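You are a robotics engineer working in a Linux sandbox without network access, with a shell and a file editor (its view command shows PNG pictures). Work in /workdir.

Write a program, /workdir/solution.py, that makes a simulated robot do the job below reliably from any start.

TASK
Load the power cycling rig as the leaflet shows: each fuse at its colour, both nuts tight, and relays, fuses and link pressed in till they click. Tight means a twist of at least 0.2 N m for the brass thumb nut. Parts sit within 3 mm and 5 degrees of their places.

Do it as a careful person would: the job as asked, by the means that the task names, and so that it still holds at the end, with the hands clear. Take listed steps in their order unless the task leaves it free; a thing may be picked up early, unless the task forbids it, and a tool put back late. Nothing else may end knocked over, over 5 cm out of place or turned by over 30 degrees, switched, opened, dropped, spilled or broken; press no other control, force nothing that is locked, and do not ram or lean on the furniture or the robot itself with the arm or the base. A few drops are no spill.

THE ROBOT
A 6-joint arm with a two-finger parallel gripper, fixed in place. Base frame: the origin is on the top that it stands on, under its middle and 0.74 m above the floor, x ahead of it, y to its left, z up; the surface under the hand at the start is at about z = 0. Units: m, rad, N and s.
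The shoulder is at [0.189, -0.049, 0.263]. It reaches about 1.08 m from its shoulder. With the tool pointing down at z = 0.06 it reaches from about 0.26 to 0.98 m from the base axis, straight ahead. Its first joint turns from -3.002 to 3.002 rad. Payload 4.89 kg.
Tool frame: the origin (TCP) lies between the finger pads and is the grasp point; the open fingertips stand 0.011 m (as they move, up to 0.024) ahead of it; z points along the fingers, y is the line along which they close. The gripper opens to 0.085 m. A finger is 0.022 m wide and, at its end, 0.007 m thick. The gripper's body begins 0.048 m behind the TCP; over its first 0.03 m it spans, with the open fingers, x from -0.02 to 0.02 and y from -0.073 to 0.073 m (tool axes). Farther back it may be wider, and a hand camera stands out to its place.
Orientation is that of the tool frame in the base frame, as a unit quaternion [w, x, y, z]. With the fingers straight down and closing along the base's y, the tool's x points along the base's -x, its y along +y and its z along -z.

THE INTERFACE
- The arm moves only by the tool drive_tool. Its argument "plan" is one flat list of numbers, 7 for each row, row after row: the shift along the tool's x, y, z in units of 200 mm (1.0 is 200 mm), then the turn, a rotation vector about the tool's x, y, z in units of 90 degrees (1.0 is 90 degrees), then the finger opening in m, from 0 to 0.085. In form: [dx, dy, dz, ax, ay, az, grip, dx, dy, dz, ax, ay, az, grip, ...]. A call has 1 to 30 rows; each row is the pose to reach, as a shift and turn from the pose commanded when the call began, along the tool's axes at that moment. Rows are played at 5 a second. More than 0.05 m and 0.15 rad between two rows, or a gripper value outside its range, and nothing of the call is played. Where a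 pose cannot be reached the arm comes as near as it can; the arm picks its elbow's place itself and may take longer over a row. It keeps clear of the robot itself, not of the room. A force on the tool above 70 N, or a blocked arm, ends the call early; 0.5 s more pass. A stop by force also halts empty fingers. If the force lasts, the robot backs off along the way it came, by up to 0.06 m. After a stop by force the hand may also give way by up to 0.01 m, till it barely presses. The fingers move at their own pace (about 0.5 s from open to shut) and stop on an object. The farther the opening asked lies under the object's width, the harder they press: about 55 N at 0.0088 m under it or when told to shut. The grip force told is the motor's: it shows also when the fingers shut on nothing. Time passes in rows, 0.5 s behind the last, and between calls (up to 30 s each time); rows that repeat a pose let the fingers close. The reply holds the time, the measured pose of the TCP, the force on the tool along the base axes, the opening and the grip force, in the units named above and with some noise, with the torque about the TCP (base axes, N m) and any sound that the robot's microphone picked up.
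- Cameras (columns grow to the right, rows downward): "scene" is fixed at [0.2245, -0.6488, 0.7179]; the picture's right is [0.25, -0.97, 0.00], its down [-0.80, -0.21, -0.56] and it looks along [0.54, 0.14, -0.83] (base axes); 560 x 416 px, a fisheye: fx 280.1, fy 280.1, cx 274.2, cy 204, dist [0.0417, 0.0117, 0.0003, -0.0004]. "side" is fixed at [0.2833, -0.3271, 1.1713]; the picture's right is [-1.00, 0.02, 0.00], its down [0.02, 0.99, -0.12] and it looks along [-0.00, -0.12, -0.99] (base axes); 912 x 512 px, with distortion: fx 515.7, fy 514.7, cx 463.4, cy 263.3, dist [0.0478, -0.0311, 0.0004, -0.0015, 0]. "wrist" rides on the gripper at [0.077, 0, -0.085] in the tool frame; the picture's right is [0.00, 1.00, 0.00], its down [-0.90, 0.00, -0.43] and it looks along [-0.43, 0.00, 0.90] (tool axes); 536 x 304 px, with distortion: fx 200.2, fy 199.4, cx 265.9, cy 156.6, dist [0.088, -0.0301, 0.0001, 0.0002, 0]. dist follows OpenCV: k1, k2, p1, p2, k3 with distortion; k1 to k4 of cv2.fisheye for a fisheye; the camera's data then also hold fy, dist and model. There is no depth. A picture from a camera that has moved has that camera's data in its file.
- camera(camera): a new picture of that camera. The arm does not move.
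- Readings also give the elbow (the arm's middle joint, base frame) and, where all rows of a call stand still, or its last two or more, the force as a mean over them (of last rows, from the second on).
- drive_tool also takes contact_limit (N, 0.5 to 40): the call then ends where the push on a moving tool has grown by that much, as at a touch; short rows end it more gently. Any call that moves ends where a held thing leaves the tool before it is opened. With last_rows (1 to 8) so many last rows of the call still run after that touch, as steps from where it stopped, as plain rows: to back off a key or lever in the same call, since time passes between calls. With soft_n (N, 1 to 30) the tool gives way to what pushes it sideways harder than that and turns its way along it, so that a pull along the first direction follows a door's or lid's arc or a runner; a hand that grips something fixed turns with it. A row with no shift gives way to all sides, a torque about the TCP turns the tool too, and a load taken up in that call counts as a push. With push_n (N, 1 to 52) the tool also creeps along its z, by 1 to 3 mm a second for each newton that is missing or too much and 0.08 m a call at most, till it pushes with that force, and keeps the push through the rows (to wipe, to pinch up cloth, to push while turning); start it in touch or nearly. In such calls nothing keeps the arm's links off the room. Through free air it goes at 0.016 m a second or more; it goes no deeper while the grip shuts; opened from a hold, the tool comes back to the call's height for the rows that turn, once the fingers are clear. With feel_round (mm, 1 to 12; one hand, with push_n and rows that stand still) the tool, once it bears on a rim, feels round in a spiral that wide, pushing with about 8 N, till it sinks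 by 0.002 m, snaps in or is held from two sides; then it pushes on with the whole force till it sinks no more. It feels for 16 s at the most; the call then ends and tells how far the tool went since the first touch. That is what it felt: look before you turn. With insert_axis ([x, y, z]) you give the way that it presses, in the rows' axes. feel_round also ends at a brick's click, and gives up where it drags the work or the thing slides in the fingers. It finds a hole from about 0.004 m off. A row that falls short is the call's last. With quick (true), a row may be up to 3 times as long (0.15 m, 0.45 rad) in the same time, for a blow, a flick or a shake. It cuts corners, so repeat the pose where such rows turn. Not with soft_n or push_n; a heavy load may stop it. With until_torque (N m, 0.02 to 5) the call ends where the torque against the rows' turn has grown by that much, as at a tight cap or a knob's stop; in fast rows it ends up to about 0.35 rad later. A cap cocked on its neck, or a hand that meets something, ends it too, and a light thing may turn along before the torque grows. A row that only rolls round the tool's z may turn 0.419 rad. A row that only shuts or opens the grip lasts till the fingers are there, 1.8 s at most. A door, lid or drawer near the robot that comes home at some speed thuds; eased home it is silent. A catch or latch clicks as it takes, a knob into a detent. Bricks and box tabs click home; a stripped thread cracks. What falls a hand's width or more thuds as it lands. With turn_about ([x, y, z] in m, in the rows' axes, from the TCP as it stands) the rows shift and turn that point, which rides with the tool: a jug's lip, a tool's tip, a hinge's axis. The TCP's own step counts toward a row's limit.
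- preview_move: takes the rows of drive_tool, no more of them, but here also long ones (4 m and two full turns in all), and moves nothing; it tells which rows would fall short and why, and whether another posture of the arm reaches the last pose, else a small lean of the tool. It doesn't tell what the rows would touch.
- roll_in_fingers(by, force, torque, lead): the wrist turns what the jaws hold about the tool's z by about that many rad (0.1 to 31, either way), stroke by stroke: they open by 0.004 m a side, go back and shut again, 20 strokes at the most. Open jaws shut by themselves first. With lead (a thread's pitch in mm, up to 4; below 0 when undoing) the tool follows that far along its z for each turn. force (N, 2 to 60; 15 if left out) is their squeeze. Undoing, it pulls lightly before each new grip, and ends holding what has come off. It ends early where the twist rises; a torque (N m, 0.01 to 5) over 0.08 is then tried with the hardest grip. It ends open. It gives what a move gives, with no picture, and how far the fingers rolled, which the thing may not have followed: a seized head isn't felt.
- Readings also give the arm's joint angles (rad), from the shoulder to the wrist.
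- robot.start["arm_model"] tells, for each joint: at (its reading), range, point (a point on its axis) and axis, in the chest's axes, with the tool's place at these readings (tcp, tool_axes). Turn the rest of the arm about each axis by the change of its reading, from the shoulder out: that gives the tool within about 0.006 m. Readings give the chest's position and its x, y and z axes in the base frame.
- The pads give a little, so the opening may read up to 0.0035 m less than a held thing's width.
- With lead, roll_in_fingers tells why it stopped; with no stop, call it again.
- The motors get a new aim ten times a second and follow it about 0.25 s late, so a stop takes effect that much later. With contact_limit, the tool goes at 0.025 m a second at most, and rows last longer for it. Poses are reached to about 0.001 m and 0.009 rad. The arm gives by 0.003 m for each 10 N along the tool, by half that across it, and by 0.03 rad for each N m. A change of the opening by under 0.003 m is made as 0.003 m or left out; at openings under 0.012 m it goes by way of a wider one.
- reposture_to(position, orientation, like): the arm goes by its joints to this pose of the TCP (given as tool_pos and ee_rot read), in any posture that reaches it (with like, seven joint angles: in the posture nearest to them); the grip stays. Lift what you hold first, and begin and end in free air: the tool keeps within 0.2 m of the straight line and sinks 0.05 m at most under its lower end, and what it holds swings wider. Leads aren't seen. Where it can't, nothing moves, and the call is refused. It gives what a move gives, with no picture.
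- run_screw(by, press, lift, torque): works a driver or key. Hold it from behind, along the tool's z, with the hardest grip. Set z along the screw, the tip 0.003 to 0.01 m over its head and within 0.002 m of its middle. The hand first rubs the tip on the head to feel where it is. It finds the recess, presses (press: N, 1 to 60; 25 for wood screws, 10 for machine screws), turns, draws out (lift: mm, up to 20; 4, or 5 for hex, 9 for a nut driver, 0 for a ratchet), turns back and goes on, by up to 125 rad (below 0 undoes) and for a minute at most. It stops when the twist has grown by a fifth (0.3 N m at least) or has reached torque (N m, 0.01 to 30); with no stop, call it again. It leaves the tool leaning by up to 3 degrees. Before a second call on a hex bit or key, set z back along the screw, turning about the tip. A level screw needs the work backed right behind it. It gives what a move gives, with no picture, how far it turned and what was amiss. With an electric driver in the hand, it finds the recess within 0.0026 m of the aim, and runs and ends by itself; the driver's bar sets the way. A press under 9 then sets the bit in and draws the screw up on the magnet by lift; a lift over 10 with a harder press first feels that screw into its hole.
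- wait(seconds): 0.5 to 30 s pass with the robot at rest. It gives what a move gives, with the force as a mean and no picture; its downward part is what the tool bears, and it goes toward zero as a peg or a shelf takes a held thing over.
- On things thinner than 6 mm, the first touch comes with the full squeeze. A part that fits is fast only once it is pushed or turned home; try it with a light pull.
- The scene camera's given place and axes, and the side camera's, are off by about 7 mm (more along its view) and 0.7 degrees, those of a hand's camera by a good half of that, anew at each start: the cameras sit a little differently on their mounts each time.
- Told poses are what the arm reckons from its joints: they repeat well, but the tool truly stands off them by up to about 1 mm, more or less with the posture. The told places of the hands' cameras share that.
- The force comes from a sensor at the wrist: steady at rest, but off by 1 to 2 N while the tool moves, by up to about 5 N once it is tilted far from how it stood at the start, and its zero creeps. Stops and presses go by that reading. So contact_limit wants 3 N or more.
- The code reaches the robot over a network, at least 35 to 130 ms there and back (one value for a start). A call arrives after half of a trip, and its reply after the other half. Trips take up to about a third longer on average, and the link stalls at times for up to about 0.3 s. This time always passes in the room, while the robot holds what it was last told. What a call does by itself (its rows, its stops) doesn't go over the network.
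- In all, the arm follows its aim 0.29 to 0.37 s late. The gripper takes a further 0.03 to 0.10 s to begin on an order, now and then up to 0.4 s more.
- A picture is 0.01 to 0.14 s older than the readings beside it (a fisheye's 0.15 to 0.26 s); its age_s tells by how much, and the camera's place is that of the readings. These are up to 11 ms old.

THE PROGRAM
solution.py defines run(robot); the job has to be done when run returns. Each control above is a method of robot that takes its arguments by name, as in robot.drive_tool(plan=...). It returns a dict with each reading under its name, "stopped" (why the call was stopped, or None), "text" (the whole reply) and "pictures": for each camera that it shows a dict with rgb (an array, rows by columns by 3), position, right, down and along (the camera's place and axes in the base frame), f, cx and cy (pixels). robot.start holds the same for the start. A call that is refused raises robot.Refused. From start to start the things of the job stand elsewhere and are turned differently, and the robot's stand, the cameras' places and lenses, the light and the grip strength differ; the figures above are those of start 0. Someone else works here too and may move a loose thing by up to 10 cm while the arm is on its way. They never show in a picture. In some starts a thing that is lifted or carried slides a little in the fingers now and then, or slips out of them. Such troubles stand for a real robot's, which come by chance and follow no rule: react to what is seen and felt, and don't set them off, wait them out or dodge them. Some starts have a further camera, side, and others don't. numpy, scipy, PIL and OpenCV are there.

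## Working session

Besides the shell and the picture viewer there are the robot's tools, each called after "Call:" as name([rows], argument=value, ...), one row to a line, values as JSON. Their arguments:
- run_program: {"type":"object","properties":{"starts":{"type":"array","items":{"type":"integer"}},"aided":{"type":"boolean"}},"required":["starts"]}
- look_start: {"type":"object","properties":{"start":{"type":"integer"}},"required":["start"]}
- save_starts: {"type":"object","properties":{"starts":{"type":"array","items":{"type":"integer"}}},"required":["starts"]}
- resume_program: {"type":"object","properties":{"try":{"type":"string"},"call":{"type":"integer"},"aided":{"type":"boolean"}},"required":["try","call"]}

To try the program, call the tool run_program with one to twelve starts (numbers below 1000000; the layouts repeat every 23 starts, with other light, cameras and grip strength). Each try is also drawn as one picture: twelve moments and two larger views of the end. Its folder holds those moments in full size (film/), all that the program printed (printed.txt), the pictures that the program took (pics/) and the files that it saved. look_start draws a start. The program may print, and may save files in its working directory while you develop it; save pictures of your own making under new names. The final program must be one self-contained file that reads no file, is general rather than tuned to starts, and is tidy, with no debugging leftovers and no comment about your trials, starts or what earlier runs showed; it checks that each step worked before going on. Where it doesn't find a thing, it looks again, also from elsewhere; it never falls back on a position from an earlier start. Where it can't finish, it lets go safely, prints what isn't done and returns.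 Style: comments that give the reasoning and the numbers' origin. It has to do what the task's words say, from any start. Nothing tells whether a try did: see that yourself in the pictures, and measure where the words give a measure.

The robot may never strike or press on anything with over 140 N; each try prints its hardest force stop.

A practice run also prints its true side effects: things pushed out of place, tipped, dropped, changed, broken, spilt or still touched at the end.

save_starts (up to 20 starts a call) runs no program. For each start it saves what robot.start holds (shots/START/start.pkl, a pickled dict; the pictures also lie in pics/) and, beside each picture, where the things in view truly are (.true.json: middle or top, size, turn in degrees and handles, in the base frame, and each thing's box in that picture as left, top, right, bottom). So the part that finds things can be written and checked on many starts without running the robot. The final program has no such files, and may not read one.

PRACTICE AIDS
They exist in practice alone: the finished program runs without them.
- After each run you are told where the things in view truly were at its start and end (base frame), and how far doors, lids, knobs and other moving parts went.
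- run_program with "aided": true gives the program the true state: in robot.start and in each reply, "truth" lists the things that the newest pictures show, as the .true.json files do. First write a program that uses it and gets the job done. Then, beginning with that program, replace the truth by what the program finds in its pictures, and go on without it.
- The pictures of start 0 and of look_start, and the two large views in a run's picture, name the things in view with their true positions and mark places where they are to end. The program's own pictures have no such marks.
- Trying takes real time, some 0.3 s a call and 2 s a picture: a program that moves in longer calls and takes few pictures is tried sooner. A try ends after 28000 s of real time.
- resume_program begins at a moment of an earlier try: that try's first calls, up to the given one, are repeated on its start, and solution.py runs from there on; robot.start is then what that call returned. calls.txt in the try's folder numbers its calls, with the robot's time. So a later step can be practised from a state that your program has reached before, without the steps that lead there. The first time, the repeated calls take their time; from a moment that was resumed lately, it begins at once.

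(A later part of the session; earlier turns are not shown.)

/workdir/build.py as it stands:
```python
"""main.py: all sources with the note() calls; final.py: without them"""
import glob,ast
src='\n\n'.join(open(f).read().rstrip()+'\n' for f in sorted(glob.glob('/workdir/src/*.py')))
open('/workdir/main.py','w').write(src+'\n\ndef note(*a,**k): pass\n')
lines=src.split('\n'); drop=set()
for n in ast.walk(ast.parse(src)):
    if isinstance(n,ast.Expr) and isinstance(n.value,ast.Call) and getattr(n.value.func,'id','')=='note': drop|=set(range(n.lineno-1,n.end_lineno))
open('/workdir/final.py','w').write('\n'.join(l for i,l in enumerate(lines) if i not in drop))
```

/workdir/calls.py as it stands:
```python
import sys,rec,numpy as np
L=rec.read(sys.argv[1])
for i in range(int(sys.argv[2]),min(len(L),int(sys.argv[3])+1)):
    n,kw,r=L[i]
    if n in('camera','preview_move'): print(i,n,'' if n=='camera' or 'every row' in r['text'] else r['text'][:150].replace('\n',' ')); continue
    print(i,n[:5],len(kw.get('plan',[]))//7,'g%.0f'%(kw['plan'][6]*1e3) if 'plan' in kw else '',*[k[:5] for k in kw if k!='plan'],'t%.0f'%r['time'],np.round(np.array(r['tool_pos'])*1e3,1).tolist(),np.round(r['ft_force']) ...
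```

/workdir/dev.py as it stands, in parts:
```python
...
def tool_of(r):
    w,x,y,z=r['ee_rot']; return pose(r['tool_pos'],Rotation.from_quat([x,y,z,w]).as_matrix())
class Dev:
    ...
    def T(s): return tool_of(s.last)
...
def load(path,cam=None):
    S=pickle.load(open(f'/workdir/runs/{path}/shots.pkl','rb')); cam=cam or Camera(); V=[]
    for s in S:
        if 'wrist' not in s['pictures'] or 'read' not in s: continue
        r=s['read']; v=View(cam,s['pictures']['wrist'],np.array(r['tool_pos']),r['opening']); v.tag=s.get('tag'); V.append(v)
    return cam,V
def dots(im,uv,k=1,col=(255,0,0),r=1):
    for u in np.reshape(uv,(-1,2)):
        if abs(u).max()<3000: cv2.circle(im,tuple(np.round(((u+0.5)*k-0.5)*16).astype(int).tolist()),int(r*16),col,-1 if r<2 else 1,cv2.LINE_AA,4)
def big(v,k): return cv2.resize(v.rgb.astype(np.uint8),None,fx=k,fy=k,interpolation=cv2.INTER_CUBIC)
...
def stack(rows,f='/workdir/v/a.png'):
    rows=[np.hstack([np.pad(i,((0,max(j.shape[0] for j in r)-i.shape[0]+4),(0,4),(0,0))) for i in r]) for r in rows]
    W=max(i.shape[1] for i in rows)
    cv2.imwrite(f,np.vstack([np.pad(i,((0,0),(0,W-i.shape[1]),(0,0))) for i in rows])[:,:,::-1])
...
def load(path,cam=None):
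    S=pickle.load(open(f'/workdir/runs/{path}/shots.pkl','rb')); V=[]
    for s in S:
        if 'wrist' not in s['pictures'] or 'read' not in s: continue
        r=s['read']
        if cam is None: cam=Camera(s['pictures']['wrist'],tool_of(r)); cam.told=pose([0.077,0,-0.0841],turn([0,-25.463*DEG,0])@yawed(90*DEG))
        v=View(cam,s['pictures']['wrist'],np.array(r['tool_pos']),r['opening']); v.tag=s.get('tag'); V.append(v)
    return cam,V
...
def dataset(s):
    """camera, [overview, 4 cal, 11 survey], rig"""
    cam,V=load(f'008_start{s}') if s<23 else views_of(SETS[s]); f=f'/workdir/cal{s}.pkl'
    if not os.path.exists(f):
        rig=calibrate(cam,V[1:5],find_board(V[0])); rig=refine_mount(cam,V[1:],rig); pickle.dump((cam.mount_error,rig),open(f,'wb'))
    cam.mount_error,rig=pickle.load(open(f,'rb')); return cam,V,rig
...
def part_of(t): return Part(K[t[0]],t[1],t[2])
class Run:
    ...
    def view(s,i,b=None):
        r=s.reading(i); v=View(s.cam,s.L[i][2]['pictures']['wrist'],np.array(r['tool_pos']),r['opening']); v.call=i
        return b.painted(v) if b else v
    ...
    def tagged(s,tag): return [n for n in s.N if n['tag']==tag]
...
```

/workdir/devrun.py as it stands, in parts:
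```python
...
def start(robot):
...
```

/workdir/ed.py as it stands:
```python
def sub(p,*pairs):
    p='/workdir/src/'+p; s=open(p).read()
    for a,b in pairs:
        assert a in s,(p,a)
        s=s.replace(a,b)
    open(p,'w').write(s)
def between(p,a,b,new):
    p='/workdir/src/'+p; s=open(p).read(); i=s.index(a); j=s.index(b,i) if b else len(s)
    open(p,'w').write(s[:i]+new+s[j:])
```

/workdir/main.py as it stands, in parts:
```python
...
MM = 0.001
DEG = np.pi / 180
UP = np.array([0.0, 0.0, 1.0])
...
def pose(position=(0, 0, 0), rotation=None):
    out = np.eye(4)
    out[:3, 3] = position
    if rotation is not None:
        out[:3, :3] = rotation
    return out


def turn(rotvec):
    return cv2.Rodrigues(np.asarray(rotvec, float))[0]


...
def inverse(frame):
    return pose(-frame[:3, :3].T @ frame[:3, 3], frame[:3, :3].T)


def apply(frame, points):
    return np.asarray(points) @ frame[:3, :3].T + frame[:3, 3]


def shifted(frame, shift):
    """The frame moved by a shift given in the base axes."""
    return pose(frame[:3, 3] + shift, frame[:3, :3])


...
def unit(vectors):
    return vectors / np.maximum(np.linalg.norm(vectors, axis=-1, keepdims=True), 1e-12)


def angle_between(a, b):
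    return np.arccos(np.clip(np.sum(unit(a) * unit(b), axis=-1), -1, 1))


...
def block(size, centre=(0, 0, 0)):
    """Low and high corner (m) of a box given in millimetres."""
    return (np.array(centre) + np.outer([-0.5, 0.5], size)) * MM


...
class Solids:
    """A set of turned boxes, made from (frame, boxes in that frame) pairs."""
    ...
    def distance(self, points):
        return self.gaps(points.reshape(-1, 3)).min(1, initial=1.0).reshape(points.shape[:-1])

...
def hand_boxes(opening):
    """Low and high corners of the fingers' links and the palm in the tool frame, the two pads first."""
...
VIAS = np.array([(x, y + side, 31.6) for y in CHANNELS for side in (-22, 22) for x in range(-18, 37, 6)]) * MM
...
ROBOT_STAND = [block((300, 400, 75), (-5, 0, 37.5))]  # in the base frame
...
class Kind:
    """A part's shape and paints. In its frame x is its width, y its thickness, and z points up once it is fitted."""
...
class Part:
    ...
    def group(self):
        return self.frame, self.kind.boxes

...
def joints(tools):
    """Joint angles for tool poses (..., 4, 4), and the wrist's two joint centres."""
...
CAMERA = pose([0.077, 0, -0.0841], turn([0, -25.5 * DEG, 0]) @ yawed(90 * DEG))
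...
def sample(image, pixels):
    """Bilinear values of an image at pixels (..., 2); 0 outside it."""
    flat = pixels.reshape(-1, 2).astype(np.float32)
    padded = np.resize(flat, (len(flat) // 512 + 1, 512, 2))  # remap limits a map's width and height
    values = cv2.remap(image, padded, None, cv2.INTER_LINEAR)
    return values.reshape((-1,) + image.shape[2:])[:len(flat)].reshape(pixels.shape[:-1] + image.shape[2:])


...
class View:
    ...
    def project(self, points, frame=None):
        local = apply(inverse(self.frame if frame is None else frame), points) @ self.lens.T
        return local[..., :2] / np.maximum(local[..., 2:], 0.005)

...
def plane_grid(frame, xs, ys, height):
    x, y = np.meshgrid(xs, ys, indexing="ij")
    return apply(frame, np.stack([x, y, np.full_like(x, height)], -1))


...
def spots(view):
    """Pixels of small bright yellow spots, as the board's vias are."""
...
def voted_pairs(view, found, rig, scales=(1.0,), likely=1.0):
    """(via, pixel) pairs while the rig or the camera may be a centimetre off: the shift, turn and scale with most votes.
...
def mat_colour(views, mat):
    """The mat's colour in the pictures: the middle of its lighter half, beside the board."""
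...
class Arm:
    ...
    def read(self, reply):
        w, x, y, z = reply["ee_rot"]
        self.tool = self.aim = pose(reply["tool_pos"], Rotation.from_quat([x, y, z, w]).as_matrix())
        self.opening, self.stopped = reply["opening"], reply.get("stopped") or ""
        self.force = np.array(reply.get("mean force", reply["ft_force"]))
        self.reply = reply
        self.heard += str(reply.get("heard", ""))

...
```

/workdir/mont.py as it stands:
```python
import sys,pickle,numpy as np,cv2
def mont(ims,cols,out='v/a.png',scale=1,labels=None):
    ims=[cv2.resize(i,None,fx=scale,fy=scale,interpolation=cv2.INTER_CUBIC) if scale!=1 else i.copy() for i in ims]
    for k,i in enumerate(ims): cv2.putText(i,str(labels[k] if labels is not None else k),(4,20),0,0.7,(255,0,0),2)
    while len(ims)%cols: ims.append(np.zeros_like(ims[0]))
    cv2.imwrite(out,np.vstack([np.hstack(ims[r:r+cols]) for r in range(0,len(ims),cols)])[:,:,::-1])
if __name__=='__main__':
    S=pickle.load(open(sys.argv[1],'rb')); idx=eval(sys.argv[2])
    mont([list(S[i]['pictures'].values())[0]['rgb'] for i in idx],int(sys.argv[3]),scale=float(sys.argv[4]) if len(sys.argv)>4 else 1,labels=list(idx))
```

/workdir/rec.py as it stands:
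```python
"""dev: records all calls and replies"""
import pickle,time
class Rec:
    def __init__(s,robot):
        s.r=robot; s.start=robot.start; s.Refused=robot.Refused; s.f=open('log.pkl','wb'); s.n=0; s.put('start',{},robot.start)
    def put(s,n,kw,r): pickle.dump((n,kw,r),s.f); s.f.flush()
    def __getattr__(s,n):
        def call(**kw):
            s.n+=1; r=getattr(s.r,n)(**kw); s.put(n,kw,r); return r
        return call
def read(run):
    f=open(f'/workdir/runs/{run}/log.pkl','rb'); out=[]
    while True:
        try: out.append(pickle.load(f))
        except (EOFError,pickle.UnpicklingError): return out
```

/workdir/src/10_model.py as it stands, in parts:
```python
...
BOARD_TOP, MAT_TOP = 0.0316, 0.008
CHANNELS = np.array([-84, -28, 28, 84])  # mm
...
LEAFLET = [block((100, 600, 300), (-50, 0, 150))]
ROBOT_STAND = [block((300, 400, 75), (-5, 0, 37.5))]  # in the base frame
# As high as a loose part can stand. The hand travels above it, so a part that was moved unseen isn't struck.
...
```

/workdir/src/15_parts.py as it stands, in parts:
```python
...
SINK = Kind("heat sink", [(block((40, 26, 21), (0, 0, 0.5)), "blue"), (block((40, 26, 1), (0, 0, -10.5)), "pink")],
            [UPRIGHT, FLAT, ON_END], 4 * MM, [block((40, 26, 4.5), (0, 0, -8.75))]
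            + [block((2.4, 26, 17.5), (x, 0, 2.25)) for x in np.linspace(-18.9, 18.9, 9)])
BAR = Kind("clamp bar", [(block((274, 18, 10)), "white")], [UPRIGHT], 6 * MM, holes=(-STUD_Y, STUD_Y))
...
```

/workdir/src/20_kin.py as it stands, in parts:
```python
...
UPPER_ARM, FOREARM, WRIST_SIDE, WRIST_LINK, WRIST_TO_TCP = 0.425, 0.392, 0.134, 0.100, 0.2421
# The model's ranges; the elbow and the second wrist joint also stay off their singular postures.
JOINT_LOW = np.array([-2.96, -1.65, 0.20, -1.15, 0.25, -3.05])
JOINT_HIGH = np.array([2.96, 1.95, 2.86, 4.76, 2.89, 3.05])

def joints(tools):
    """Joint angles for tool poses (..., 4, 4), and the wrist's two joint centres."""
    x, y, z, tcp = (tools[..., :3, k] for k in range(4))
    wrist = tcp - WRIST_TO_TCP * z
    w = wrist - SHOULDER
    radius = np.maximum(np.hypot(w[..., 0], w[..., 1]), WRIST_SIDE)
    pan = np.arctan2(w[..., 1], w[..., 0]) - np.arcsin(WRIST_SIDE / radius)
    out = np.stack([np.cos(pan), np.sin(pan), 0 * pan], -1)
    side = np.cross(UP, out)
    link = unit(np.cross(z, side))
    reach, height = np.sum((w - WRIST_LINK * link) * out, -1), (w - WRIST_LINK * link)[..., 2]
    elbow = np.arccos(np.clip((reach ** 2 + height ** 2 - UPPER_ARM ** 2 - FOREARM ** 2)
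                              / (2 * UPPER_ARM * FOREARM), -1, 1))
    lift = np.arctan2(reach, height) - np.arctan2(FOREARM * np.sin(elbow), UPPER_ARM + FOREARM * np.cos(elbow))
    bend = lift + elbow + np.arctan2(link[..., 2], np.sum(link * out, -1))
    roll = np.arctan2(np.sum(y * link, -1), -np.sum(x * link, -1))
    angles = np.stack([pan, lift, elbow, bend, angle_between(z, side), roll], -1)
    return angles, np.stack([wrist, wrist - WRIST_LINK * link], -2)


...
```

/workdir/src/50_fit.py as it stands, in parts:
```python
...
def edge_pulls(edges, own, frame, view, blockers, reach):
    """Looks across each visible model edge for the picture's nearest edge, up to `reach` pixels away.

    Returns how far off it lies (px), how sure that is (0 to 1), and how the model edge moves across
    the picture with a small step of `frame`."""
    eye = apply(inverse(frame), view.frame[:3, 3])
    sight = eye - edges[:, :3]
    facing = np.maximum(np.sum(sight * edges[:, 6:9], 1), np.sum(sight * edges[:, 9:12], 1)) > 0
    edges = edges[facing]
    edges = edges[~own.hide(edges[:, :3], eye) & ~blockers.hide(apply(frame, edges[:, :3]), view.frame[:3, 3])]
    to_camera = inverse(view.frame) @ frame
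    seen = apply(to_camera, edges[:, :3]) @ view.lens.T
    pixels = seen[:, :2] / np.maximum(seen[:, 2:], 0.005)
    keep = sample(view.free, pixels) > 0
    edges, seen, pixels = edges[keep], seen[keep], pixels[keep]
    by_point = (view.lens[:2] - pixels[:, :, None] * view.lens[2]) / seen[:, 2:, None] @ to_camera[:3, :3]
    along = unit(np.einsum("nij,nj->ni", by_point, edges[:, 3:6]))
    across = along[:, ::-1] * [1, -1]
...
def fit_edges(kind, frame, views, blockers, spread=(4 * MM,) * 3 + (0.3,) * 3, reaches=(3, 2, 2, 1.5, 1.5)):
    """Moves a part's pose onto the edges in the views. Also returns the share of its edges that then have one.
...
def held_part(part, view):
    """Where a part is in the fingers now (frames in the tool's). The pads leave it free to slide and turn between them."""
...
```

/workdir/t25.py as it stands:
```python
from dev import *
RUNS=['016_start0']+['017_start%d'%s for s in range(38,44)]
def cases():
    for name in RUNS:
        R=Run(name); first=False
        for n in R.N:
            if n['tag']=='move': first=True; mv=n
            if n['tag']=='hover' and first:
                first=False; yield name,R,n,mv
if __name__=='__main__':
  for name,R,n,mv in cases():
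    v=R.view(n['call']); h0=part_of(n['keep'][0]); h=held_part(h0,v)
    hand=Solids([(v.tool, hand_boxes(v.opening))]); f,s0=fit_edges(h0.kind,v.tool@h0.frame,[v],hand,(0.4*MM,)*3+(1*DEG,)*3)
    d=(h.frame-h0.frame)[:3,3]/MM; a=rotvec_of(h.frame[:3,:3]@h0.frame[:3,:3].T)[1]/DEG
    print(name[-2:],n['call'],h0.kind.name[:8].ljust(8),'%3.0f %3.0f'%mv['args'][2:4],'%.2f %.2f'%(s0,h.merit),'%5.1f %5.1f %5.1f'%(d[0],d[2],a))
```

View /workdir/v/a.png

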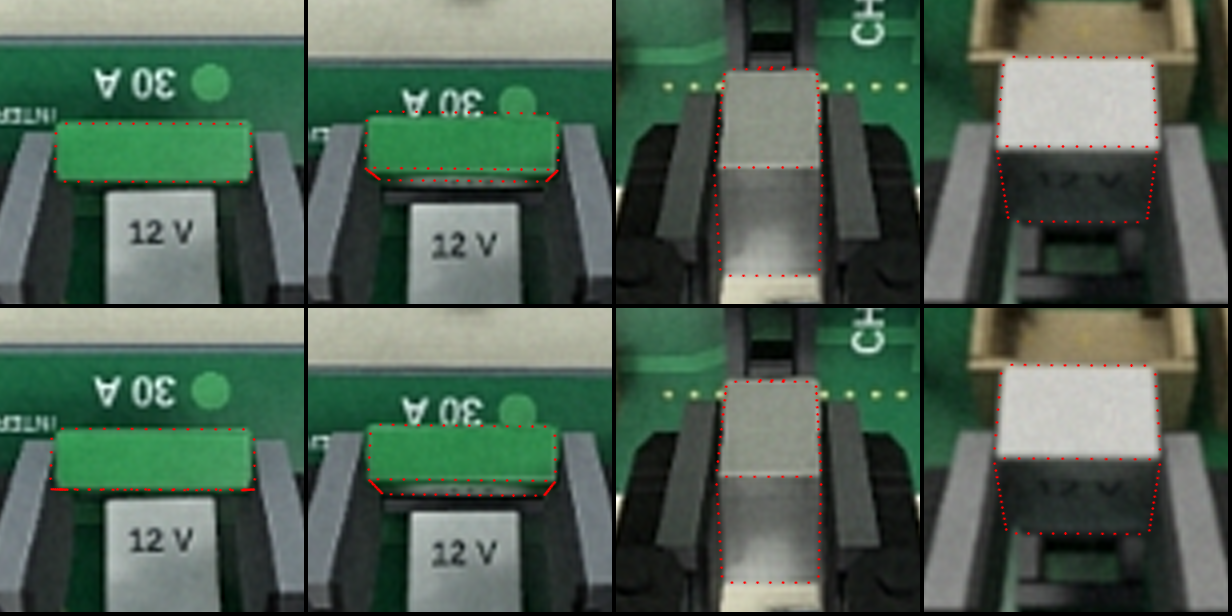

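```bash
cd /workdir; export OMP_NUM_THREADS=1 OPENBLAS_NUM_THREADS=1; python3 - <<'E'
from ed import *
between('50_fit.py','def held_part',None,'''def held_part(part, view):
    """Where a part is in the fingers now (frames in the tool's). The pads leave it free to slide and turn between them."""
    hand = Solids([(view.tool, hand_boxes(view.opening))])
    closing = np.abs(part.frame[1, :3])
    spread = np.r_[np.where(closing > 0.9, 0.4 * MM, 1.0 * MM), np.where(closing > 0.9, 2 * DEG, 0.5 * DEG)]
    middle, down = part.frame[:3, 3], -view.tool[2, :3]
    sight = unit((middle - CAMERA[:3, 3]) * [1, 0, 1])
    across = np.cross([0, 1, 0], sight)
    fits = []
    for far, angle in itertools.product((0, -1.5, 1.5, -3, 3, -4.5, 4.5), (0, -6, 6)):
        slid = pose(middle + across * far * MM, turn([0, angle * DEG, 0]) @ part.frame[:3, :3])
        frame, share = fit_edges(part.kind, view.tool @ slid, [view], hand, spread)
        fits.append((share - 0.02 * np.hypot(far, angle / 3), share, inverse(view.tool) @ frame))
    _, share, frame = max(fits, key=lambda fit: fit[0])
    # One view hardly tells how far away it is, so it is taken to have moved along the sight as a slide downwards would.
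    moved = (frame[:3, 3] - middle) @ across
    slide = np.clip(moved / (down @ across), 0, 2.5 * abs(moved)) if abs(moved) > MM else 0
    return Part(part.kind, shifted(frame, sight * (slide * down - frame[:3, 3] + middle) @ sight), share)
''')
E
python3 - <<'E'
from ed import *
sub('50_fit.py',("shifted(frame, sight * (slide * down - frame[:3, 3] + middle) @ sight)","shifted(frame, sight * ((middle + slide * down - frame[:3, 3]) @ sight))"))
E
python3 build.py; cat > t26.py <<'E'
from dev import *
D=[]
for name in ['016_start0','017_start41','017_start42','017_start43']:
    R=Run(name)
    for n in [n for n in R.tagged('close') if 'sink' in n['args'][0]][:4]:
        D.append((name,n['call'],part_of(n['keep'][0]),[R.view(c[1]) for c in n['keep'][1]]))
def mk(fin,base,end=20):
    return Kind("s",[(block((40,26,22)),"blue")],[],8*MM,[block((40,26,base),(0,0,-11+base/2))]+[block((fin,26,22-base),(x,0,base/2)) for x in np.linspace(-end+fin/2,end-fin/2,9)])
def fit(k,p,V):
    return max((fit_edges(k,p.frame@pose([x*MM,0,z*MM]),V,Solids()) for x in(-2.5,0,2.5) for z in (-2,0,2)),key=lambda f:f[1])
for fin,base,end in [(2.4,4.5,20),(2.0,4.5,20),(2.8,4.5,20),(2.4,3.5,20),(2.4,6,20),(2.4,7.5,20),(2.4,4.5,20.3),(2.8,4.5,20.4)]:
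    k=mk(fin,base,end); F=[fit(k,p,V) for _,_,p,V in D]
    print(fin,base,end,'%.3f'%np.mean([f[1] for f in F]),' '.join('%.1f/%.0f'%(f[0][2,3]/MM,angle_between(f[0][:3,2],UP)/DEG) for f in F))
E
python3 t26.py; python3 t25.py | awk '{ if ($(NF-2)^2+$(NF-1)^2>1 || $NF^2>4) print }'
```

```text
2.4 4.5 20 0.626 18.7/179 19.3/0 16.9/16 17.7/160 18.9/1 19.0/0 18.9/1 19.1/0 20.1/1 20.2/1 20.6/0 19.6/2 19.6/0 19.6/0 19.5/0 19.2/1
2.0 4.5 20 0.538 18.7/179 19.1/1 17.2/17 17.7/160 18.4/1 18.6/1 18.9/1 20.2/1 20.6/1 19.9/1 20.8/1 19.8/2 19.4/0 19.6/1 19.4/1 19.2/1
2.8 4.5 20 0.625 18.7/179 19.3/0 16.8/15 17.8/160 19.1/1 19.1/0 21.1/2 19.3/1 20.2/1 20.3/1 20.4/1 19.6/2 19.7/0 19.7/0 19.6/0 19.3/1
2.4 3.5 20 0.624 18.7/179 19.3/0 16.9/16 17.7/160 18.9/1 19.0/0 18.9/1 19.1/0 20.1/1 20.2/1 20.6/0 19.6/2 19.6/0 19.6/0 19.6/0 19.2/1
2.4 6 20 0.627 18.7/179 19.3/0 16.8/16 17.8/160 18.9/1 18.9/0 18.8/1 19.1/1 20.1/1 20.2/1 20.6/0 19.5/2 19.6/0 19.6/0 19.5/0 19.2/1
2.4 7.5 20 0.624 18.7/179 19.3/0 16.8/16 17.8/160 18.9/1 18.9/0 18.8/1 19.2/1 20.1/1 20.2/1 20.6/0 19.6/2 19.7/0 19.6/0 19.5/0 19.2/1
2.4 4.5 20.3 0.636 18.6/178 19.3/0 16.8/16 17.7/160 18.8/1 18.8/0 18.9/1 19.0/1 20.1/1 20.1/1 20.4/0 19.7/2 19.6/0 19.6/0 19.5/0 19.2/1
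2.8 4.5 20.4 0.689 18.6/178 19.3/1 16.8/16 17.7/160 19.0/0 19.1/0 18.9/1 19.1/0 20.1/1 20.1/1 20.1/0 19.6/2 19.7/1 19.6/0 19.5/0 19.2/1
t0 104 module     1   0 0.35 0.73   0.0   2.9   1.2
t0 410 heat sin   5   5 0.59 0.78   0.2   2.2   0.9
41 171 heat sin   1   0 0.49 0.64  -0.0   2.3  -0.7
41 230 heat sin   5   5 0.54 0.63   0.6   5.8  -1.0
42 94 module     2   0 0.43 0.60   0.3   0.2  -2.2
42 219 heat sin   5   5 0.48 0.69  -0.3   3.0  -1.3
42 281 heat sin   4   5 0.47 0.66  -0.3   3.4  -0.4
42 320 heat sin  10  10 0.40 0.58   0.2   0.2  -5.4
42 359 heat sin   1   0 0.43 0.49  -0.9  -0.7  -0.0
42 400 heat sin   5   5 0.44 0.69  -0.3   3.2  -1.8
42 439 heat sin   1   0 0.48 0.64   0.0   2.8  -2.2
42 478 heat sin  10  10 0.63 0.66   0.2   0.1  -2.5
42 517 heat sin  15  15 0.46 0.63  -1.0   4.0  -1.4
42 580 heat sin  16  15 0.42 0.59   0.4   0.4  -5.8
42 620 heat sin  10  15 0.42 0.62  -1.4  -1.1  -0.7
42 674 heat sin   1  15 0.30 0.55  -1.1  -0.9  -0.1
42 726 heat sin   4   5 0.38 0.41  -1.6  -1.2  -0.1
43 583 green fu  37  35 0.65 0.77   1.4   1.0   4.8
43 740 green fu  30  40 0.54 0.82   1.0   0.7   6.3
```

```bash
cd /workdir; export OMP_NUM_THREADS=1 OPENBLAS_NUM_THREADS=1; python3 - <<'E'
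from ed import *
sub('15_parts.py',("""[block((40, 26, 4.5), (0, 0, -8.75))]
            + [block((2.4, 26, 17.5), (x, 0, 2.25)) for x in np.linspace(-18.9, 18.9, 9)])""","""[block((40.8, 26.6, 5), (0, 0, -8.5))]
            + [block((2.8, 26.6, 17.3), (x, 0, 2.65)) for x in np.linspace(-19, 19, 9)])"""))
sub('50_fit.py',("""    sight = eye - edges[:, :3]
    facing = np.maximum(np.sum(sight * edges[:, 6:9], 1), np.sum(sight * edges[:, 9:12], 1)) > 0
    edges = edges[facing]
""","""    sight = unit(eye - edges[:, :3])
    # The two edges of a face that is seen edge-on would blur into one.
    edges = edges[np.maximum(np.sum(sight * edges[:, 6:9], 1), np.sum(sight * edges[:, 9:12], 1)) > 0.07]
"""),("share - 0.02 * np.hypot(far, angle / 3)","share - 0.025 * np.hypot(far, angle)"))
E
python3 build.py; python3 t26.py | tail -1 >/dev/null;  python3 t25.py | grep -v -e '^4[12].*heat' | awk '{ if ($(NF-2)^2+$(NF-1)^2>0.5 || $NF^2>3 || $(NF-3)<0.65) print }'; cat t17.py t20.py
```

```text
t0 104 module     1   0 0.35 0.73   0.0   2.9   1.2
t0 134 module     3   0 0.55 0.55  -0.0  -0.0  -0.8
t0 410 heat sin   5   5 0.73 0.76   0.1   0.1   2.0
39 145 relay     31  60 0.57 0.75  -0.6  -0.5  -0.5
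40 69 relay      5   5 0.60 0.63  -0.2  -0.1  -0.2
41 93 module     1   0 0.55 0.70  -0.4  -0.3  -1.9
41 139 module    23   5 0.43 0.62  -0.7  -0.5  -1.7
42 94 module     2   0 0.43 0.60   0.3   0.2  -2.2
42 139 module     2   0 0.51 0.51   0.3   0.2   0.2
42 186 module     2   0 0.59 0.59  -0.2  -0.1  -0.4
43 583 green fu  37  35 0.53 0.65   0.6   0.4   0.9
43 740 green fu  30  40 0.56 0.80  -0.7  -0.5  -1.2
from dev import *
from geo import tpose
KN={'test module':MODULE,'heat sink':SINK,'clamp bar':BAR,'plug-in relay':RELAY,**{c+' fuse':k for c,k in FUSES.items()}}
def err(kind,f,t,dx):
    d=np.linalg.norm(f[:3,3]-dx-t['centre'])*1000; tilt=angle_between(f[:3,2],UP)/DEG
    if kind is BAR: tilt=min(tilt,180-tilt)
    return d,abs(tilt-t['tilt'])
class A: pass
def job(s):
    cam,V,rig=dataset(s); V=V[5:]; cam.white=mat_colour(V,rig); a=A(); b=Bench(a); b.mat=b.rig=rig; t0=time.time()
    P=b.parts_in([b.painted(v) for v in V],b.ground_grid(apply(rig,[0.05,0,0]),0.22,0.48))
    pickle.dump((rig,[(p.kind.name,p.frame,p.merit) for p in P]),open(f'v/parts{s}.pkl','wb'))
    dx=rig[:3,3]-rig_of(s%23)[:3,3]-[0.0007,0,0]; out='%d n=%d %.0fs min %.2f'%(s,len(P),time.time()-t0,min(p.merit for p in P))
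    for t in truth(s%23):
        kind=KN[t['name']]; c=[p for p in P if p.kind is kind]
        if not c: out+=' none '+kind.name; continue
        p=min(c,key=lambda p:err(kind,p.frame,t,dx)[0]); d,an=err(kind,p.frame,t,dx)
        if d>2.5 or an>8: out+=' | %s d%.1f a%.0f m%.2f'%(kind.name,d,an,p.merit)
    print(out,flush=True)
if __name__=='__main__':
    import multiprocessing as mp
    cv2.setNumThreads(1)
    with mp.Pool(2) as p: p.map(job,ALL,1)
# re-run the close-look detection on logged views
from dev import *
def job(a):
    R=Run(a); out=[]
    for n in R.tagged('close'):
        p=part_of(n['keep'][0])
        if len(sys.argv)>2 and sys.argv[2] not in p.kind.name: continue
        b=R.bench(n); V=[R.view(i,b) for _,i in n['keep'][1]]; t=time.time()
        F=[q for q in b.parts_in(V,b.ground_grid(p.frame[:3,3],0.05,0.05)) if q.kind is p.kind]
        q=min(F,key=lambda q:np.linalg.norm(q.frame[:3,3]-p.frame[:3,3]))
        print(a,n['call'],p.kind.name,'%.2f>%.2f'%(p.merit,q.merit),np.round((q.frame-p.frame)[:3,3]*1000,1),'tilt %.0f>%.0f'%(angle_between(p.frame[:3,2],UP)/DEG,angle_between(q.frame[:3,2],UP)/DEG),'%.1fs'%(time.time()-t))
job(sys.argv[1])
```

```bash
cd /workdir; export OMP_NUM_THREADS=1 OPENBLAS_NUM_THREADS=1
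python3 calls.py 017_start43 773 782 | cut -c1-260; python3 calls.py 017_start39 178 182| cut -c1-200; python3 - <<'E'
from dev import *
R=Run('017_start39'); print([l for l in R.L[181][2]['text'].split('\n') if 'reach' in l], R.L[180][2]['text'][:600])
print(R.L[179][2]['joint angles'],R.L[181][2]['joint angles'])
p=np.reshape(R.L[181][1]['plan'],(-1,7)); T=tool_of(R.L[179][2])
for r in p:
    X=T@pose(r[:3]*.2,turn(r[3:6]*np.pi/2)); print(X[:3,3],joints(X)[0])
for name,c in (('017_start43',553),('017_start39',None)):
    R=Run(name)
    for n in R.tagged('TROUBLE'):
        if 'rig' in n['args'][0]:
            v=R.view(n['call']); f=spots(v); print(name,n['call'],len(f),len(voted_pairs(v,f,n['rig'],likely=.025)[0])); im=big(v,1); dots(im,f,1,r=3); dots(im,v.project(apply(n['rig'],VIAS)),1,(0,255,255),.7); cv2.imwrite(f'v/r{name[-2:]}.png',im[:,:,::-1])
stack([[cv2.imread(f'v/r{s}.png')[:,:,::-1] for s in (43,39)]])
E
```

```text
773 preview_move would fall short: row 10, 11, 12, 13 (row 10: the arm would meet the robot's body; short by 0.017 m and 0.0 rad; no clear posture reaches the last pos
774 preview_move would fall short: row 11, 12, 13, 14 (row 11: the arm would meet the robot's body; short by 0.015 m and 0.0 rad; no clear posture reaches the last pos
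775 preview_move would fall short: row 11, 12, 13, 14 (row 11: the arm would meet the robot's body; short by 0.017 m and 0.0 rad; no clear posture reaches the last pos
776 drive 4 g0 t1289 [453.1, -507.9, 130.3] [1, 0, -1] w34.4 66  
777 drive 2 g0 t1290 [453.1, -507.9, 135.0] [1, 1, -1] w34.4 67  
778 preview_move 
779 drive 6 g0 quick t1292 [303.0, -219.1, 130.0] [0, 1, 0] w34.4 67  
780 camera 
781 preview_move 
782 drive 4 g0 quick t1294 [302.6, -380.2, 132.4] [0, 1, 0] w34.4 67  
178 camera 
179 preview_move would fall short: row 1, 2, 3, 4, 5 (row 1: the arm would meet the robot's body; short by 0.011 m and 0.07 rad; another posture of the arm reaches the
180 preview_move 
181 drive 7 g85 quick t254 [323.4, 5.4, 112.7] [0, 0, 0] w85.1 0  
182 drive 2 g85 t255 [323.3, 5.5, 130.4] [0, 0, 0] w85.1 0  
["out of reach, approached as far as the arm can: row 2 (row 2: the arm would meet the robot's body; short by 0.044 m and 0.244 rad)"] every row is in reachTraceback (most recent call last):
  File "<stdin>", line 3, in <module>
KeyError: 'joint angles'
```

View /workdir/v/a.png

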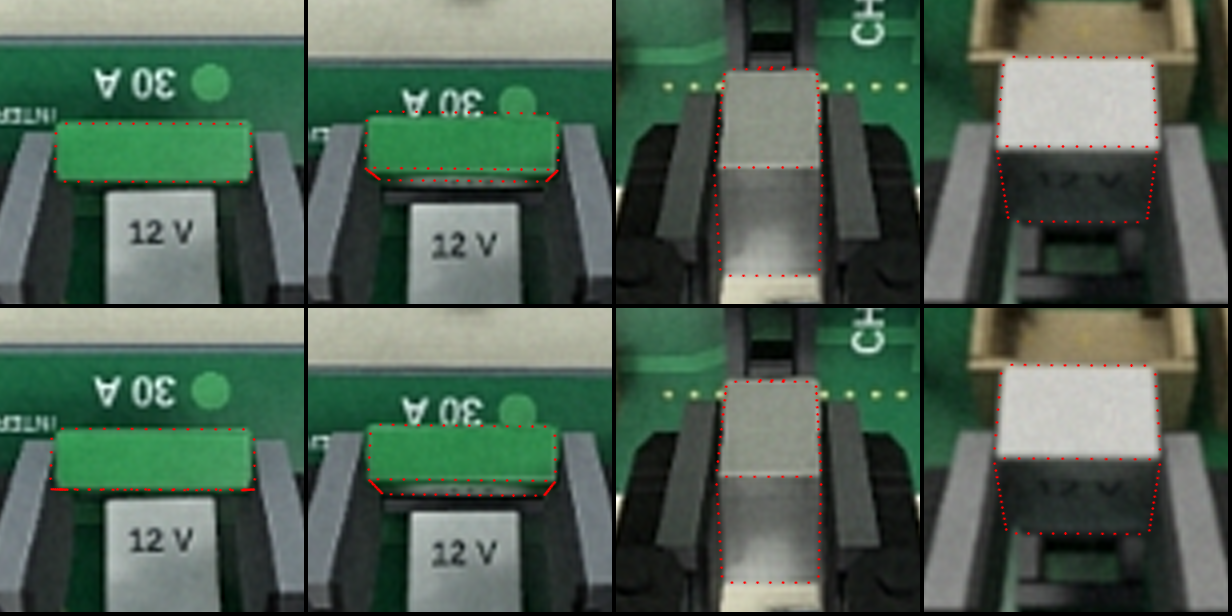

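```bash
cd /workdir; export OMP_NUM_THREADS=1 OPENBLAS_NUM_THREADS=1; cat > t27.py <<'E'
from dev import *
import re
def collect(names):
    out=[]
    for name in names:
        L=rec.read(name); last=L[0][2]
        for i,(n,kw,r) in enumerate(L):
            if n=='preview_move':
                T=tool_of(last); P=np.reshape(kw['plan'],(-1,7)); m=re.search(r'would fall short: row ([\d, ]+) \(row \d+: ([^;]*); short by ([\d.]+) m and ([\d.]+)',r['text']); bad=[int(x) for x in m.group(1).split(',')] if m else []
                for k,p in enumerate(P):
                    if bad and k+1>bad[0]: break
                    out.append((name,i,k+1,T@pose(p[:3]*.2,turn(p[3:6]*np.pi/2)),p[6],m.groups()[1:] if k+1 in bad else None))
            elif n!='camera': last=r
    return out
if __name__=='__main__':
    D=collect([os.path.basename(p) for p in glob.glob('runs/01[4-7]_*') if os.path.exists(p+'/log.pkl')]); pickle.dump(D,open('v/prev.pkl','wb')); print(len(D))
    seen=[]
    for name,i,k,T,g,m in D:
        if m and not any(np.abs(T-S).max()<0.04 for S in seen):
            seen.append(T); q,w=joints(T); print(name[-2:],i,k,T[:3,3].round(2),q.round(2),w[0].round(2),m[0][-12:],m[1:])
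E
python3 t27.py | cut -c1-170 | head -50; python3 - <<'E'
from dev import *
for name,c in (('017_start43',553),('017_start39',None)):
    R=Run(name)
    for n in R.tagged('TROUBLE'):
        if 'rig' in n['args'][0]:
            v=R.view(n['call']); f=spots(v); print(name,n['call'],len(f),len(voted_pairs(v,f,n['rig'],likely=.025)[0])); im=big(v,1); dots(im,f,1,r=3); dots(im,v.project(apply(n['rig'],VIAS)),1,(0,255,255),.7); cv2.imwrite(f'v/r{name[-2:]}.png',im[:,:,::-1])
stack([[cv2.imread(f'v/r{s}.png')[:,:,::-1] for s in (43,39)]])
E
```

```text
8548
43 467 2 [ 0.34 -0.2   0.09] [-1.09  0.17  2.8   3.24  1.48 -0.15] [ 0.29 -0.15  0.32] robot's body ('0.009', '0.209')
43 469 3 [ 0.33 -0.19  0.12] [-0.99 -0.01  2.78  3.09  1.64  0.19] [ 0.3  -0.12  0.35] robot's body ('0.012', '0.227')
43 471 3 [ 0.33 -0.19  0.11] [-1.02  0.04  2.78  3.1   1.6   0.16] [ 0.3  -0.13  0.34] robot's body ('0.004', '0.087')
43 472 7 [ 0.31 -0.19  0.08] [-0.83  0.3   2.79  3.38  1.9   0.83] [ 0.32 -0.09  0.3 ] robot's body ('0.034', '0.0')
43 475 5 [ 0.33 -0.19  0.12] [-0.95  0.06  2.8   3.22  1.68  0.22] [ 0.3  -0.11  0.35] robot's body ('0.014', '0.244')
43 476 1 [ 0.35 -0.2   0.1 ] [-1.16  0.16  2.8   3.23  1.36 -0.45] [ 0.28 -0.16  0.32] robot's body ('0.005', '0.122')
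43 477 4 [ 0.34 -0.19  0.12] [-1.01  0.12  2.83  3.34  1.57 -0.09] [ 0.29 -0.11  0.34] robot's body ('0.013', '0.297')
43 483 2 [ 0.34 -0.19  0.1 ] [-1.05  0.13  2.81  3.28  1.52 -0.11] [ 0.29 -0.13  0.33] robot's body ('0.013', '0.297')
43 773 10 [ 0.28 -0.4   0.1 ] [-1.22  0.91  2.58  4.41  1.87 -2.93] [ 0.28 -0.2   0.24] robot's body ('0.017', '0.0')
39 78 5 [ 0.35 -0.23  0.09] [-1.12  0.41  2.8   3.63  1.44 -0.25] [ 0.28 -0.15  0.3 ] robot's body ('0.005', '0.087')
39 179 1 [0.32 0.01 0.1 ] [-0.55 -0.18  2.79  2.61  1.53 -1.35] [ 0.32 -0.    0.34] robot's body ('0.011', '0.07')
39 205 4 [0.33 0.01 0.12] [-0.21 -0.07  2.81  2.92  1.86 -2.12] [0.31 0.08 0.34] robot's body ('0.007', '0.122')
39 206 5 [ 0.33 -0.01  0.13] [-0.38 -0.23  2.82  2.8   1.74 -2.01] [0.3  0.05 0.36] robot's body ('0.017', '0.314')
39 208 4 [0.31 0.01 0.14] [-0.15 -0.25  2.79  2.68  1.91 -2.01] [0.29 0.1  0.37] robot's body ('0.003', '0.052')
39 209 6 [ 0.3  -0.01  0.18] [-0.47 -0.67  2.78  2.32  1.72 -1.71] [0.27 0.04 0.41] robot's body ('0.005', '0.105')
39 236 9 [ 0.29 -0.23  0.1 ] [-1.07  0.28  2.82  3.49  1.78  0.47] [ 0.29 -0.13  0.32] robot's body ('0.005', '0.349')
39 239 8 [ 0.29 -0.23  0.1 ] [-0.96  0.44  2.82  3.73  1.89 -0.03] [ 0.3  -0.11  0.3 ] robot's body ('0.005', '0.349')
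39 242 7 [ 0.3  -0.24  0.1 ] [-0.97  0.36  2.79  3.56  1.87 -0.31] [ 0.3  -0.12  0.31] robot's body ('0.002', '0.14')
39 244 10 [ 0.29 -0.23  0.12] [-0.92  0.39  2.83  3.74  1.95 -0.02] [ 0.3  -0.09  0.31] robot's body ('0.012', '0.367')
39 289 3 [ 0.3  -0.24  0.1 ] [-1.3   0.14  2.81  3.24  1.43 -0.67] [ 0.25 -0.18  0.33] robot's body ('0.009', '0.332')
39 291 4 [ 0.3  -0.24  0.13] [-1.22 -0.06  2.79  3.07  1.54 -0.29] [ 0.26 -0.17  0.36] robot's body ('0.006', '0.244')
39 316 2 [ 0.3  -0.24  0.09] [-0.87  0.6   2.8   3.91  2.01  0.41] [ 0.31 -0.09  0.28] robot's body ('0.005', '0.052')
39 340 9 [ 0.29 -0.22  0.1 ] [-0.9   0.31  2.79  3.44  1.96 -0.23] [ 0.31 -0.11  0.31] robot's body ('0.001', '0.122')
39 342 13 [ 0.29 -0.23  0.11] [-0.88  0.38  2.82  3.65  2.    0.03] [ 0.3  -0.09  0.31] robot's body ('0.016', '0.332')
39 343 10 [ 0.29 -0.23  0.1 ] [-1.05  0.19  2.78  3.29  1.78  0.18] [ 0.3  -0.14  0.32] robot's body ('0.001', '0.07')
39 346 9 [ 0.29 -0.23  0.1 ] [-0.87  0.38  2.8   3.56  2.02 -0.22] [ 0.32 -0.09  0.3 ] robot's body ('0.002', '0.175')
39 372 5 [ 0.28 -0.22  0.09] [-0.84  0.49  2.79  3.63  2.08  1.23] [ 0.32 -0.09  0.28] robot's body ('0.001', '0.052')
39 377 7 [ 0.29 -0.23  0.14] [-1.06 -0.04  2.79  3.14  1.79  0.49] [ 0.29 -0.13  0.36] robot's body ('0.002', '0.052')
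39 378 5 [ 0.28 -0.22  0.1 ] [-0.81  0.49  2.79  3.68  2.14  1.24] [ 0.32 -0.08  0.29] robot's body ('0.001', '0.087')
39 403 2 [ 0.31 -0.21  0.09] [-1.01  0.19  2.78  3.25  1.72 -0.01] [ 0.3  -0.13  0.32] robot's body ('0.004', '0.07')
39 404 3 [ 0.3  -0.22  0.12] [-1.05  0.07  2.79  3.2   1.74  0.22] [ 0.29 -0.14  0.34] robot's body ('0.011', '0.175')
39 406 1 [ 0.32 -0.19  0.09] [-0.91  0.24  2.8   3.35  1.78 -0.2 ] [ 0.31 -0.11  0.32] robot's body ('0.006', '0.105')
39 407 4 [ 0.31 -0.21  0.11] [-0.88  0.35  2.84  3.63  1.89  0.07] [ 0.3  -0.08  0.31] robot's body ('0.019', '0.314')
39 408 4 [ 0.31 -0.2   0.1 ] [-0.88  0.25  2.82  3.45  1.86 -0.03] [ 0.31 -0.09  0.32] robot's body ('0.011', '0.209')
39 431 2 [ 0.29 -0.23  0.1 ] [-1.35  0.02  2.82  3.06  1.4  -0.31] [ 0.24 -0.19  0.33] robot's body ('0.008', '0.279')
39 433 3 [ 0.29 -0.23  0.14] [-1.2  -0.12  2.79  2.99  1.58  0.09] [ 0.26 -0.16  0.37] robot's body ('0.007', '0.297')
017_start43 553 72 9
017_start39 169 56 10
```

View /workdir/v/a.png

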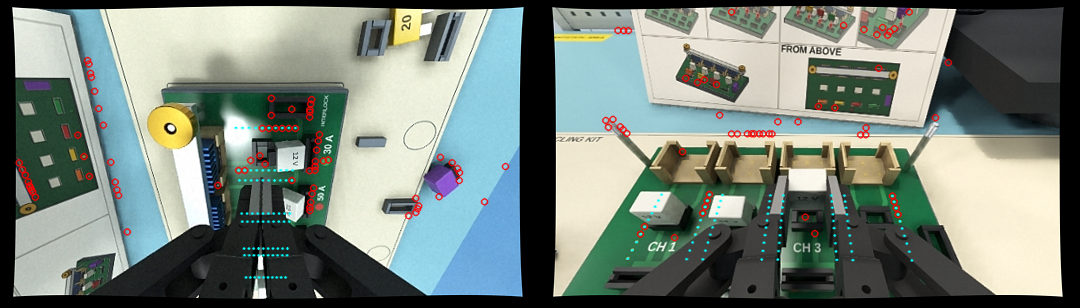

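```bash
cd /workdir; export OMP_NUM_THREADS=1 OPENBLAS_NUM_THREADS=1; python3 - <<'E'
from ed import *
sub('20_kin.py',("and the wrist's two joint centres","and the wrist's three joint centres"),
("np.stack([wrist, wrist - WRIST_LINK * link], -2)","np.stack([wrist, wrist - WRIST_LINK * link, wrist - WRIST_LINK * link - WRIST_SIDE * side], -2)"),
("# The model's ranges; the elbow and the second wrist joint also stay off their singular postures.","# The model's ranges. The elbow and the second wrist joint also stay off their singular postures,\n# and the elbow off 2.77, from where preview_move has the arm meet itself."),
("1.95, 2.86,","1.95, 2.76,"))
E
python3 build.py; python3 - <<'E'
from dev import *
D=pickle.load(open('v/prev.pkl','rb')); T=np.array([d[3] for d in D]); bad=np.array([d[5] is not None for d in D]); q,w=joints(T)
d=Solids([(pose(),ROBOT_STAND)]).distance(w)
print('elbow ok max',np.sort(q[~bad,2])[-8:],'bad min',np.sort(q[bad,2])[:8])
print('stand ok',np.sort(d[~bad].min(1))[:12],'bad',d[bad&(q[:,2]<2.75)],w[bad&(q[:,2]<2.75)][0])
E
python3 - <<'E'
import pickle,numpy as np
s=pickle.load(open('/workdir/shots/0/start.pkl','rb')); print(s['arm_model'] if len(str(s['arm_model']))<1500 else str(s['arm_model'])[:1500])
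E
```

```text
elbow ok max [2.7819 2.7852 2.7855 2.7855 2.7862 2.7892 2.7895 2.7895] bad min [2.5778 2.5778 2.5778 2.7788 2.7813 2.7831 2.7835 2.7847]
stand ok [0.0955 0.0955 0.0998 0.1155 0.1155 0.1305 0.1419 0.143  0.143  0.143  0.1507 0.1527] bad [[0.2077 0.1372 0.0805]
 [0.2077 0.1372 0.0805]
 [0.2077 0.1372 0.0805]] [[ 0.2772 -0.1998  0.2353]
 [ 0.2562 -0.1433  0.1555]
 [ 0.1306 -0.19    0.1555]]
{'at': [-1.93487, 0.72972, 0.0, 0.93672, 1.66661, 1.5708, -1.93435], 'range': [[-2.96706, 2.96706], [-1.65806, 1.95477], [0.0, 0.0], [0.03491, 2.86234], [-1.15192, 4.76475], [-2.96706, 2.96706], [-3.05433, 3.05433]], 'point': [[0.06, 0.0, 0.0], [0.189, -0.0491, 0.0], [0.189, -0.0491, 0.0], [-0.0343, -0.2673, 0.3168], [-0.1733, -0.6319, 0.2794], [-0.0546, -0.6771, 0.2794], [-0.0902, -0.7706, 0.1794]], 'axis': [[0.0, 0.0, 1.0], [0.9345, -0.356, 0.0], [0.0, 0.0, 0.0], [0.9345, -0.356, 0.0], [-0.9345, 0.356, 0.0], [0.356, 0.9345, -0.0001], [-0.0001, -0.0001, -1.0]], 'slides': [False, False, False, False, False, False, False], 'tcp': [-0.0902, -0.7706, 0.0373], 'tool_axes': [[-1.0, 0.0004, 0.0001], [0.0004, 1.0, -0.0001], [-0.0001, -0.0001, -1.0]]}
```

```bash
cd /workdir; export OMP_NUM_THREADS=1 OPENBLAS_NUM_THREADS=1; python3 - <<'E'
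from ed import *
sub('10_model.py',("ROBOT_STAND = [block((300, 400, 75), (-5, 0, 37.5))]  # in the base frame","ROBOT_STAND = [block((300, 400, 94), (-5, 0, 47))]  # in the base frame, with the margin that the robot keeps itself"))
E
python3 build.py; cat > t28.py <<'E'
from dev import *
def hsv(v,P):
    uv=v.project(P); ok=sample(v.free,uv)>0; c=(sample(v.rgb,uv)[ok]/v.camera.white).astype(np.float32)
    return cv2.cvtColor(c[None],cv2.COLOR_RGB2HSV)[0] if len(c) else np.zeros((0,3))
def q(a): return ' | '.join(' '.join(f%x for x in np.percentile(a[:,k],[3,25,50,75,97])) for k,f in enumerate(('%.0f','%.2f','%.2f')))
for s in (0,25,29,33,35):
    cam,V,rig=dataset(s); cam.white=mat_colour(V[5:],rig)
    B=plane_grid(rig,np.r_[-20:-8:3,20:40:3]*MM,np.array([y+d for y in CHANNELS for d in(-15,15,-12,12)])*MM,BOARD_TOP).reshape(-1,3)
    P=plane_grid(rig,np.r_[-54:-38:2]*MM,np.array([y+d for y in CHANNELS for d in(-22,22,-10,0,10)])*MM,0.045).reshape(-1,3)
    print(s,'board',q(np.concatenate([hsv(v,B) for v in V[1:]]))); print(s,'pocket',q(np.concatenate([hsv(v,P) for v in V[1:]])))
    parts=[part_of(t) for t in pickle.load(open(f'v/parts{s}.pkl','rb'))[1]]
    for name in('green fuse','nut'):
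        out=[]
        for p in [p for p in parts if p.kind.name==name]:
            for v in V[5:]:
                X=apply(p.frame,p.kind.points[p.kind.paint==0]*0.8); out.append(hsv(v,X))
        print(s,name,q(np.concatenate(out)))
E
python3 t28.py
```

```text
0 board 150 153 155 158 222 | 0.14 0.47 0.60 0.67 0.75 | 0.31 0.42 0.48 0.58 1.14
0 pocket 36 39 40 42 45 | 0.18 0.22 0.27 0.34 0.41 | 0.26 0.46 0.66 0.76 0.87
0 green fuse 137 143 144 146 150 | 0.36 0.44 0.61 0.68 0.73 | 0.33 0.46 0.56 0.63 0.83
0 nut 40 43 45 49 60 | 0.30 0.58 0.64 0.69 0.84 | 0.22 0.64 0.78 1.10 1.17
25 board 149 152 154 156 218 | 0.10 0.50 0.60 0.66 0.75 | 0.33 0.46 0.51 0.61 1.12
25 pocket 38 40 41 42 45 | 0.18 0.22 0.26 0.35 0.41 | 0.25 0.47 0.69 0.78 0.88
25 green fuse 134 144 145 149 164 | 0.21 0.37 0.52 0.64 0.72 | 0.33 0.65 0.77 0.81 0.94
25 nut 42 45 48 55 69 | 0.19 0.50 0.61 0.67 0.78 | 0.35 0.55 0.67 0.87 1.07
29 board 149 153 156 159 184 | 0.19 0.49 0.62 0.69 0.78 | 0.31 0.42 0.47 0.55 0.90
29 pocket 36 40 42 44 47 | 0.18 0.22 0.26 0.33 0.42 | 0.25 0.46 0.66 0.75 0.84
29 green fuse 133 136 141 144 150 | 0.29 0.46 0.54 0.60 0.71 | 0.31 0.41 0.55 0.70 0.79
29 nut 41 44 45 47 56 | 0.29 0.60 0.65 0.69 0.82 | 0.40 0.67 0.77 1.01 1.23
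33 board 151 154 157 160 192 | 0.15 0.47 0.61 0.68 0.77 | 0.33 0.43 0.49 0.58 1.02
33 pocket 38 39 40 41 45 | 0.16 0.20 0.24 0.32 0.38 | 0.22 0.46 0.67 0.75 0.85
33 green fuse 136 138 144 147 208 | 0.11 0.41 0.50 0.56 0.68 | 0.26 0.44 0.54 0.73 0.87
33 nut 41 44 45 48 60 | 0.14 0.57 0.63 0.67 0.79 | 0.30 0.71 0.89 1.05 1.24
35 board 150 153 155 158 190 | 0.14 0.47 0.59 0.67 0.74 | 0.37 0.52 0.61 0.72 1.12
35 pocket 36 39 40 42 47 | 0.15 0.21 0.25 0.33 0.40 | 0.28 0.56 0.87 0.96 1.10
35 green fuse 138 144 146 150 168 | 0.20 0.45 0.60 0.66 0.71 | 0.27 0.69 0.85 0.93 1.12
35 nut 40 44 48 59 241 | 0.06 0.48 0.59 0.67 0.81 | 0.42 0.84 1.08 1.12 1.23
```

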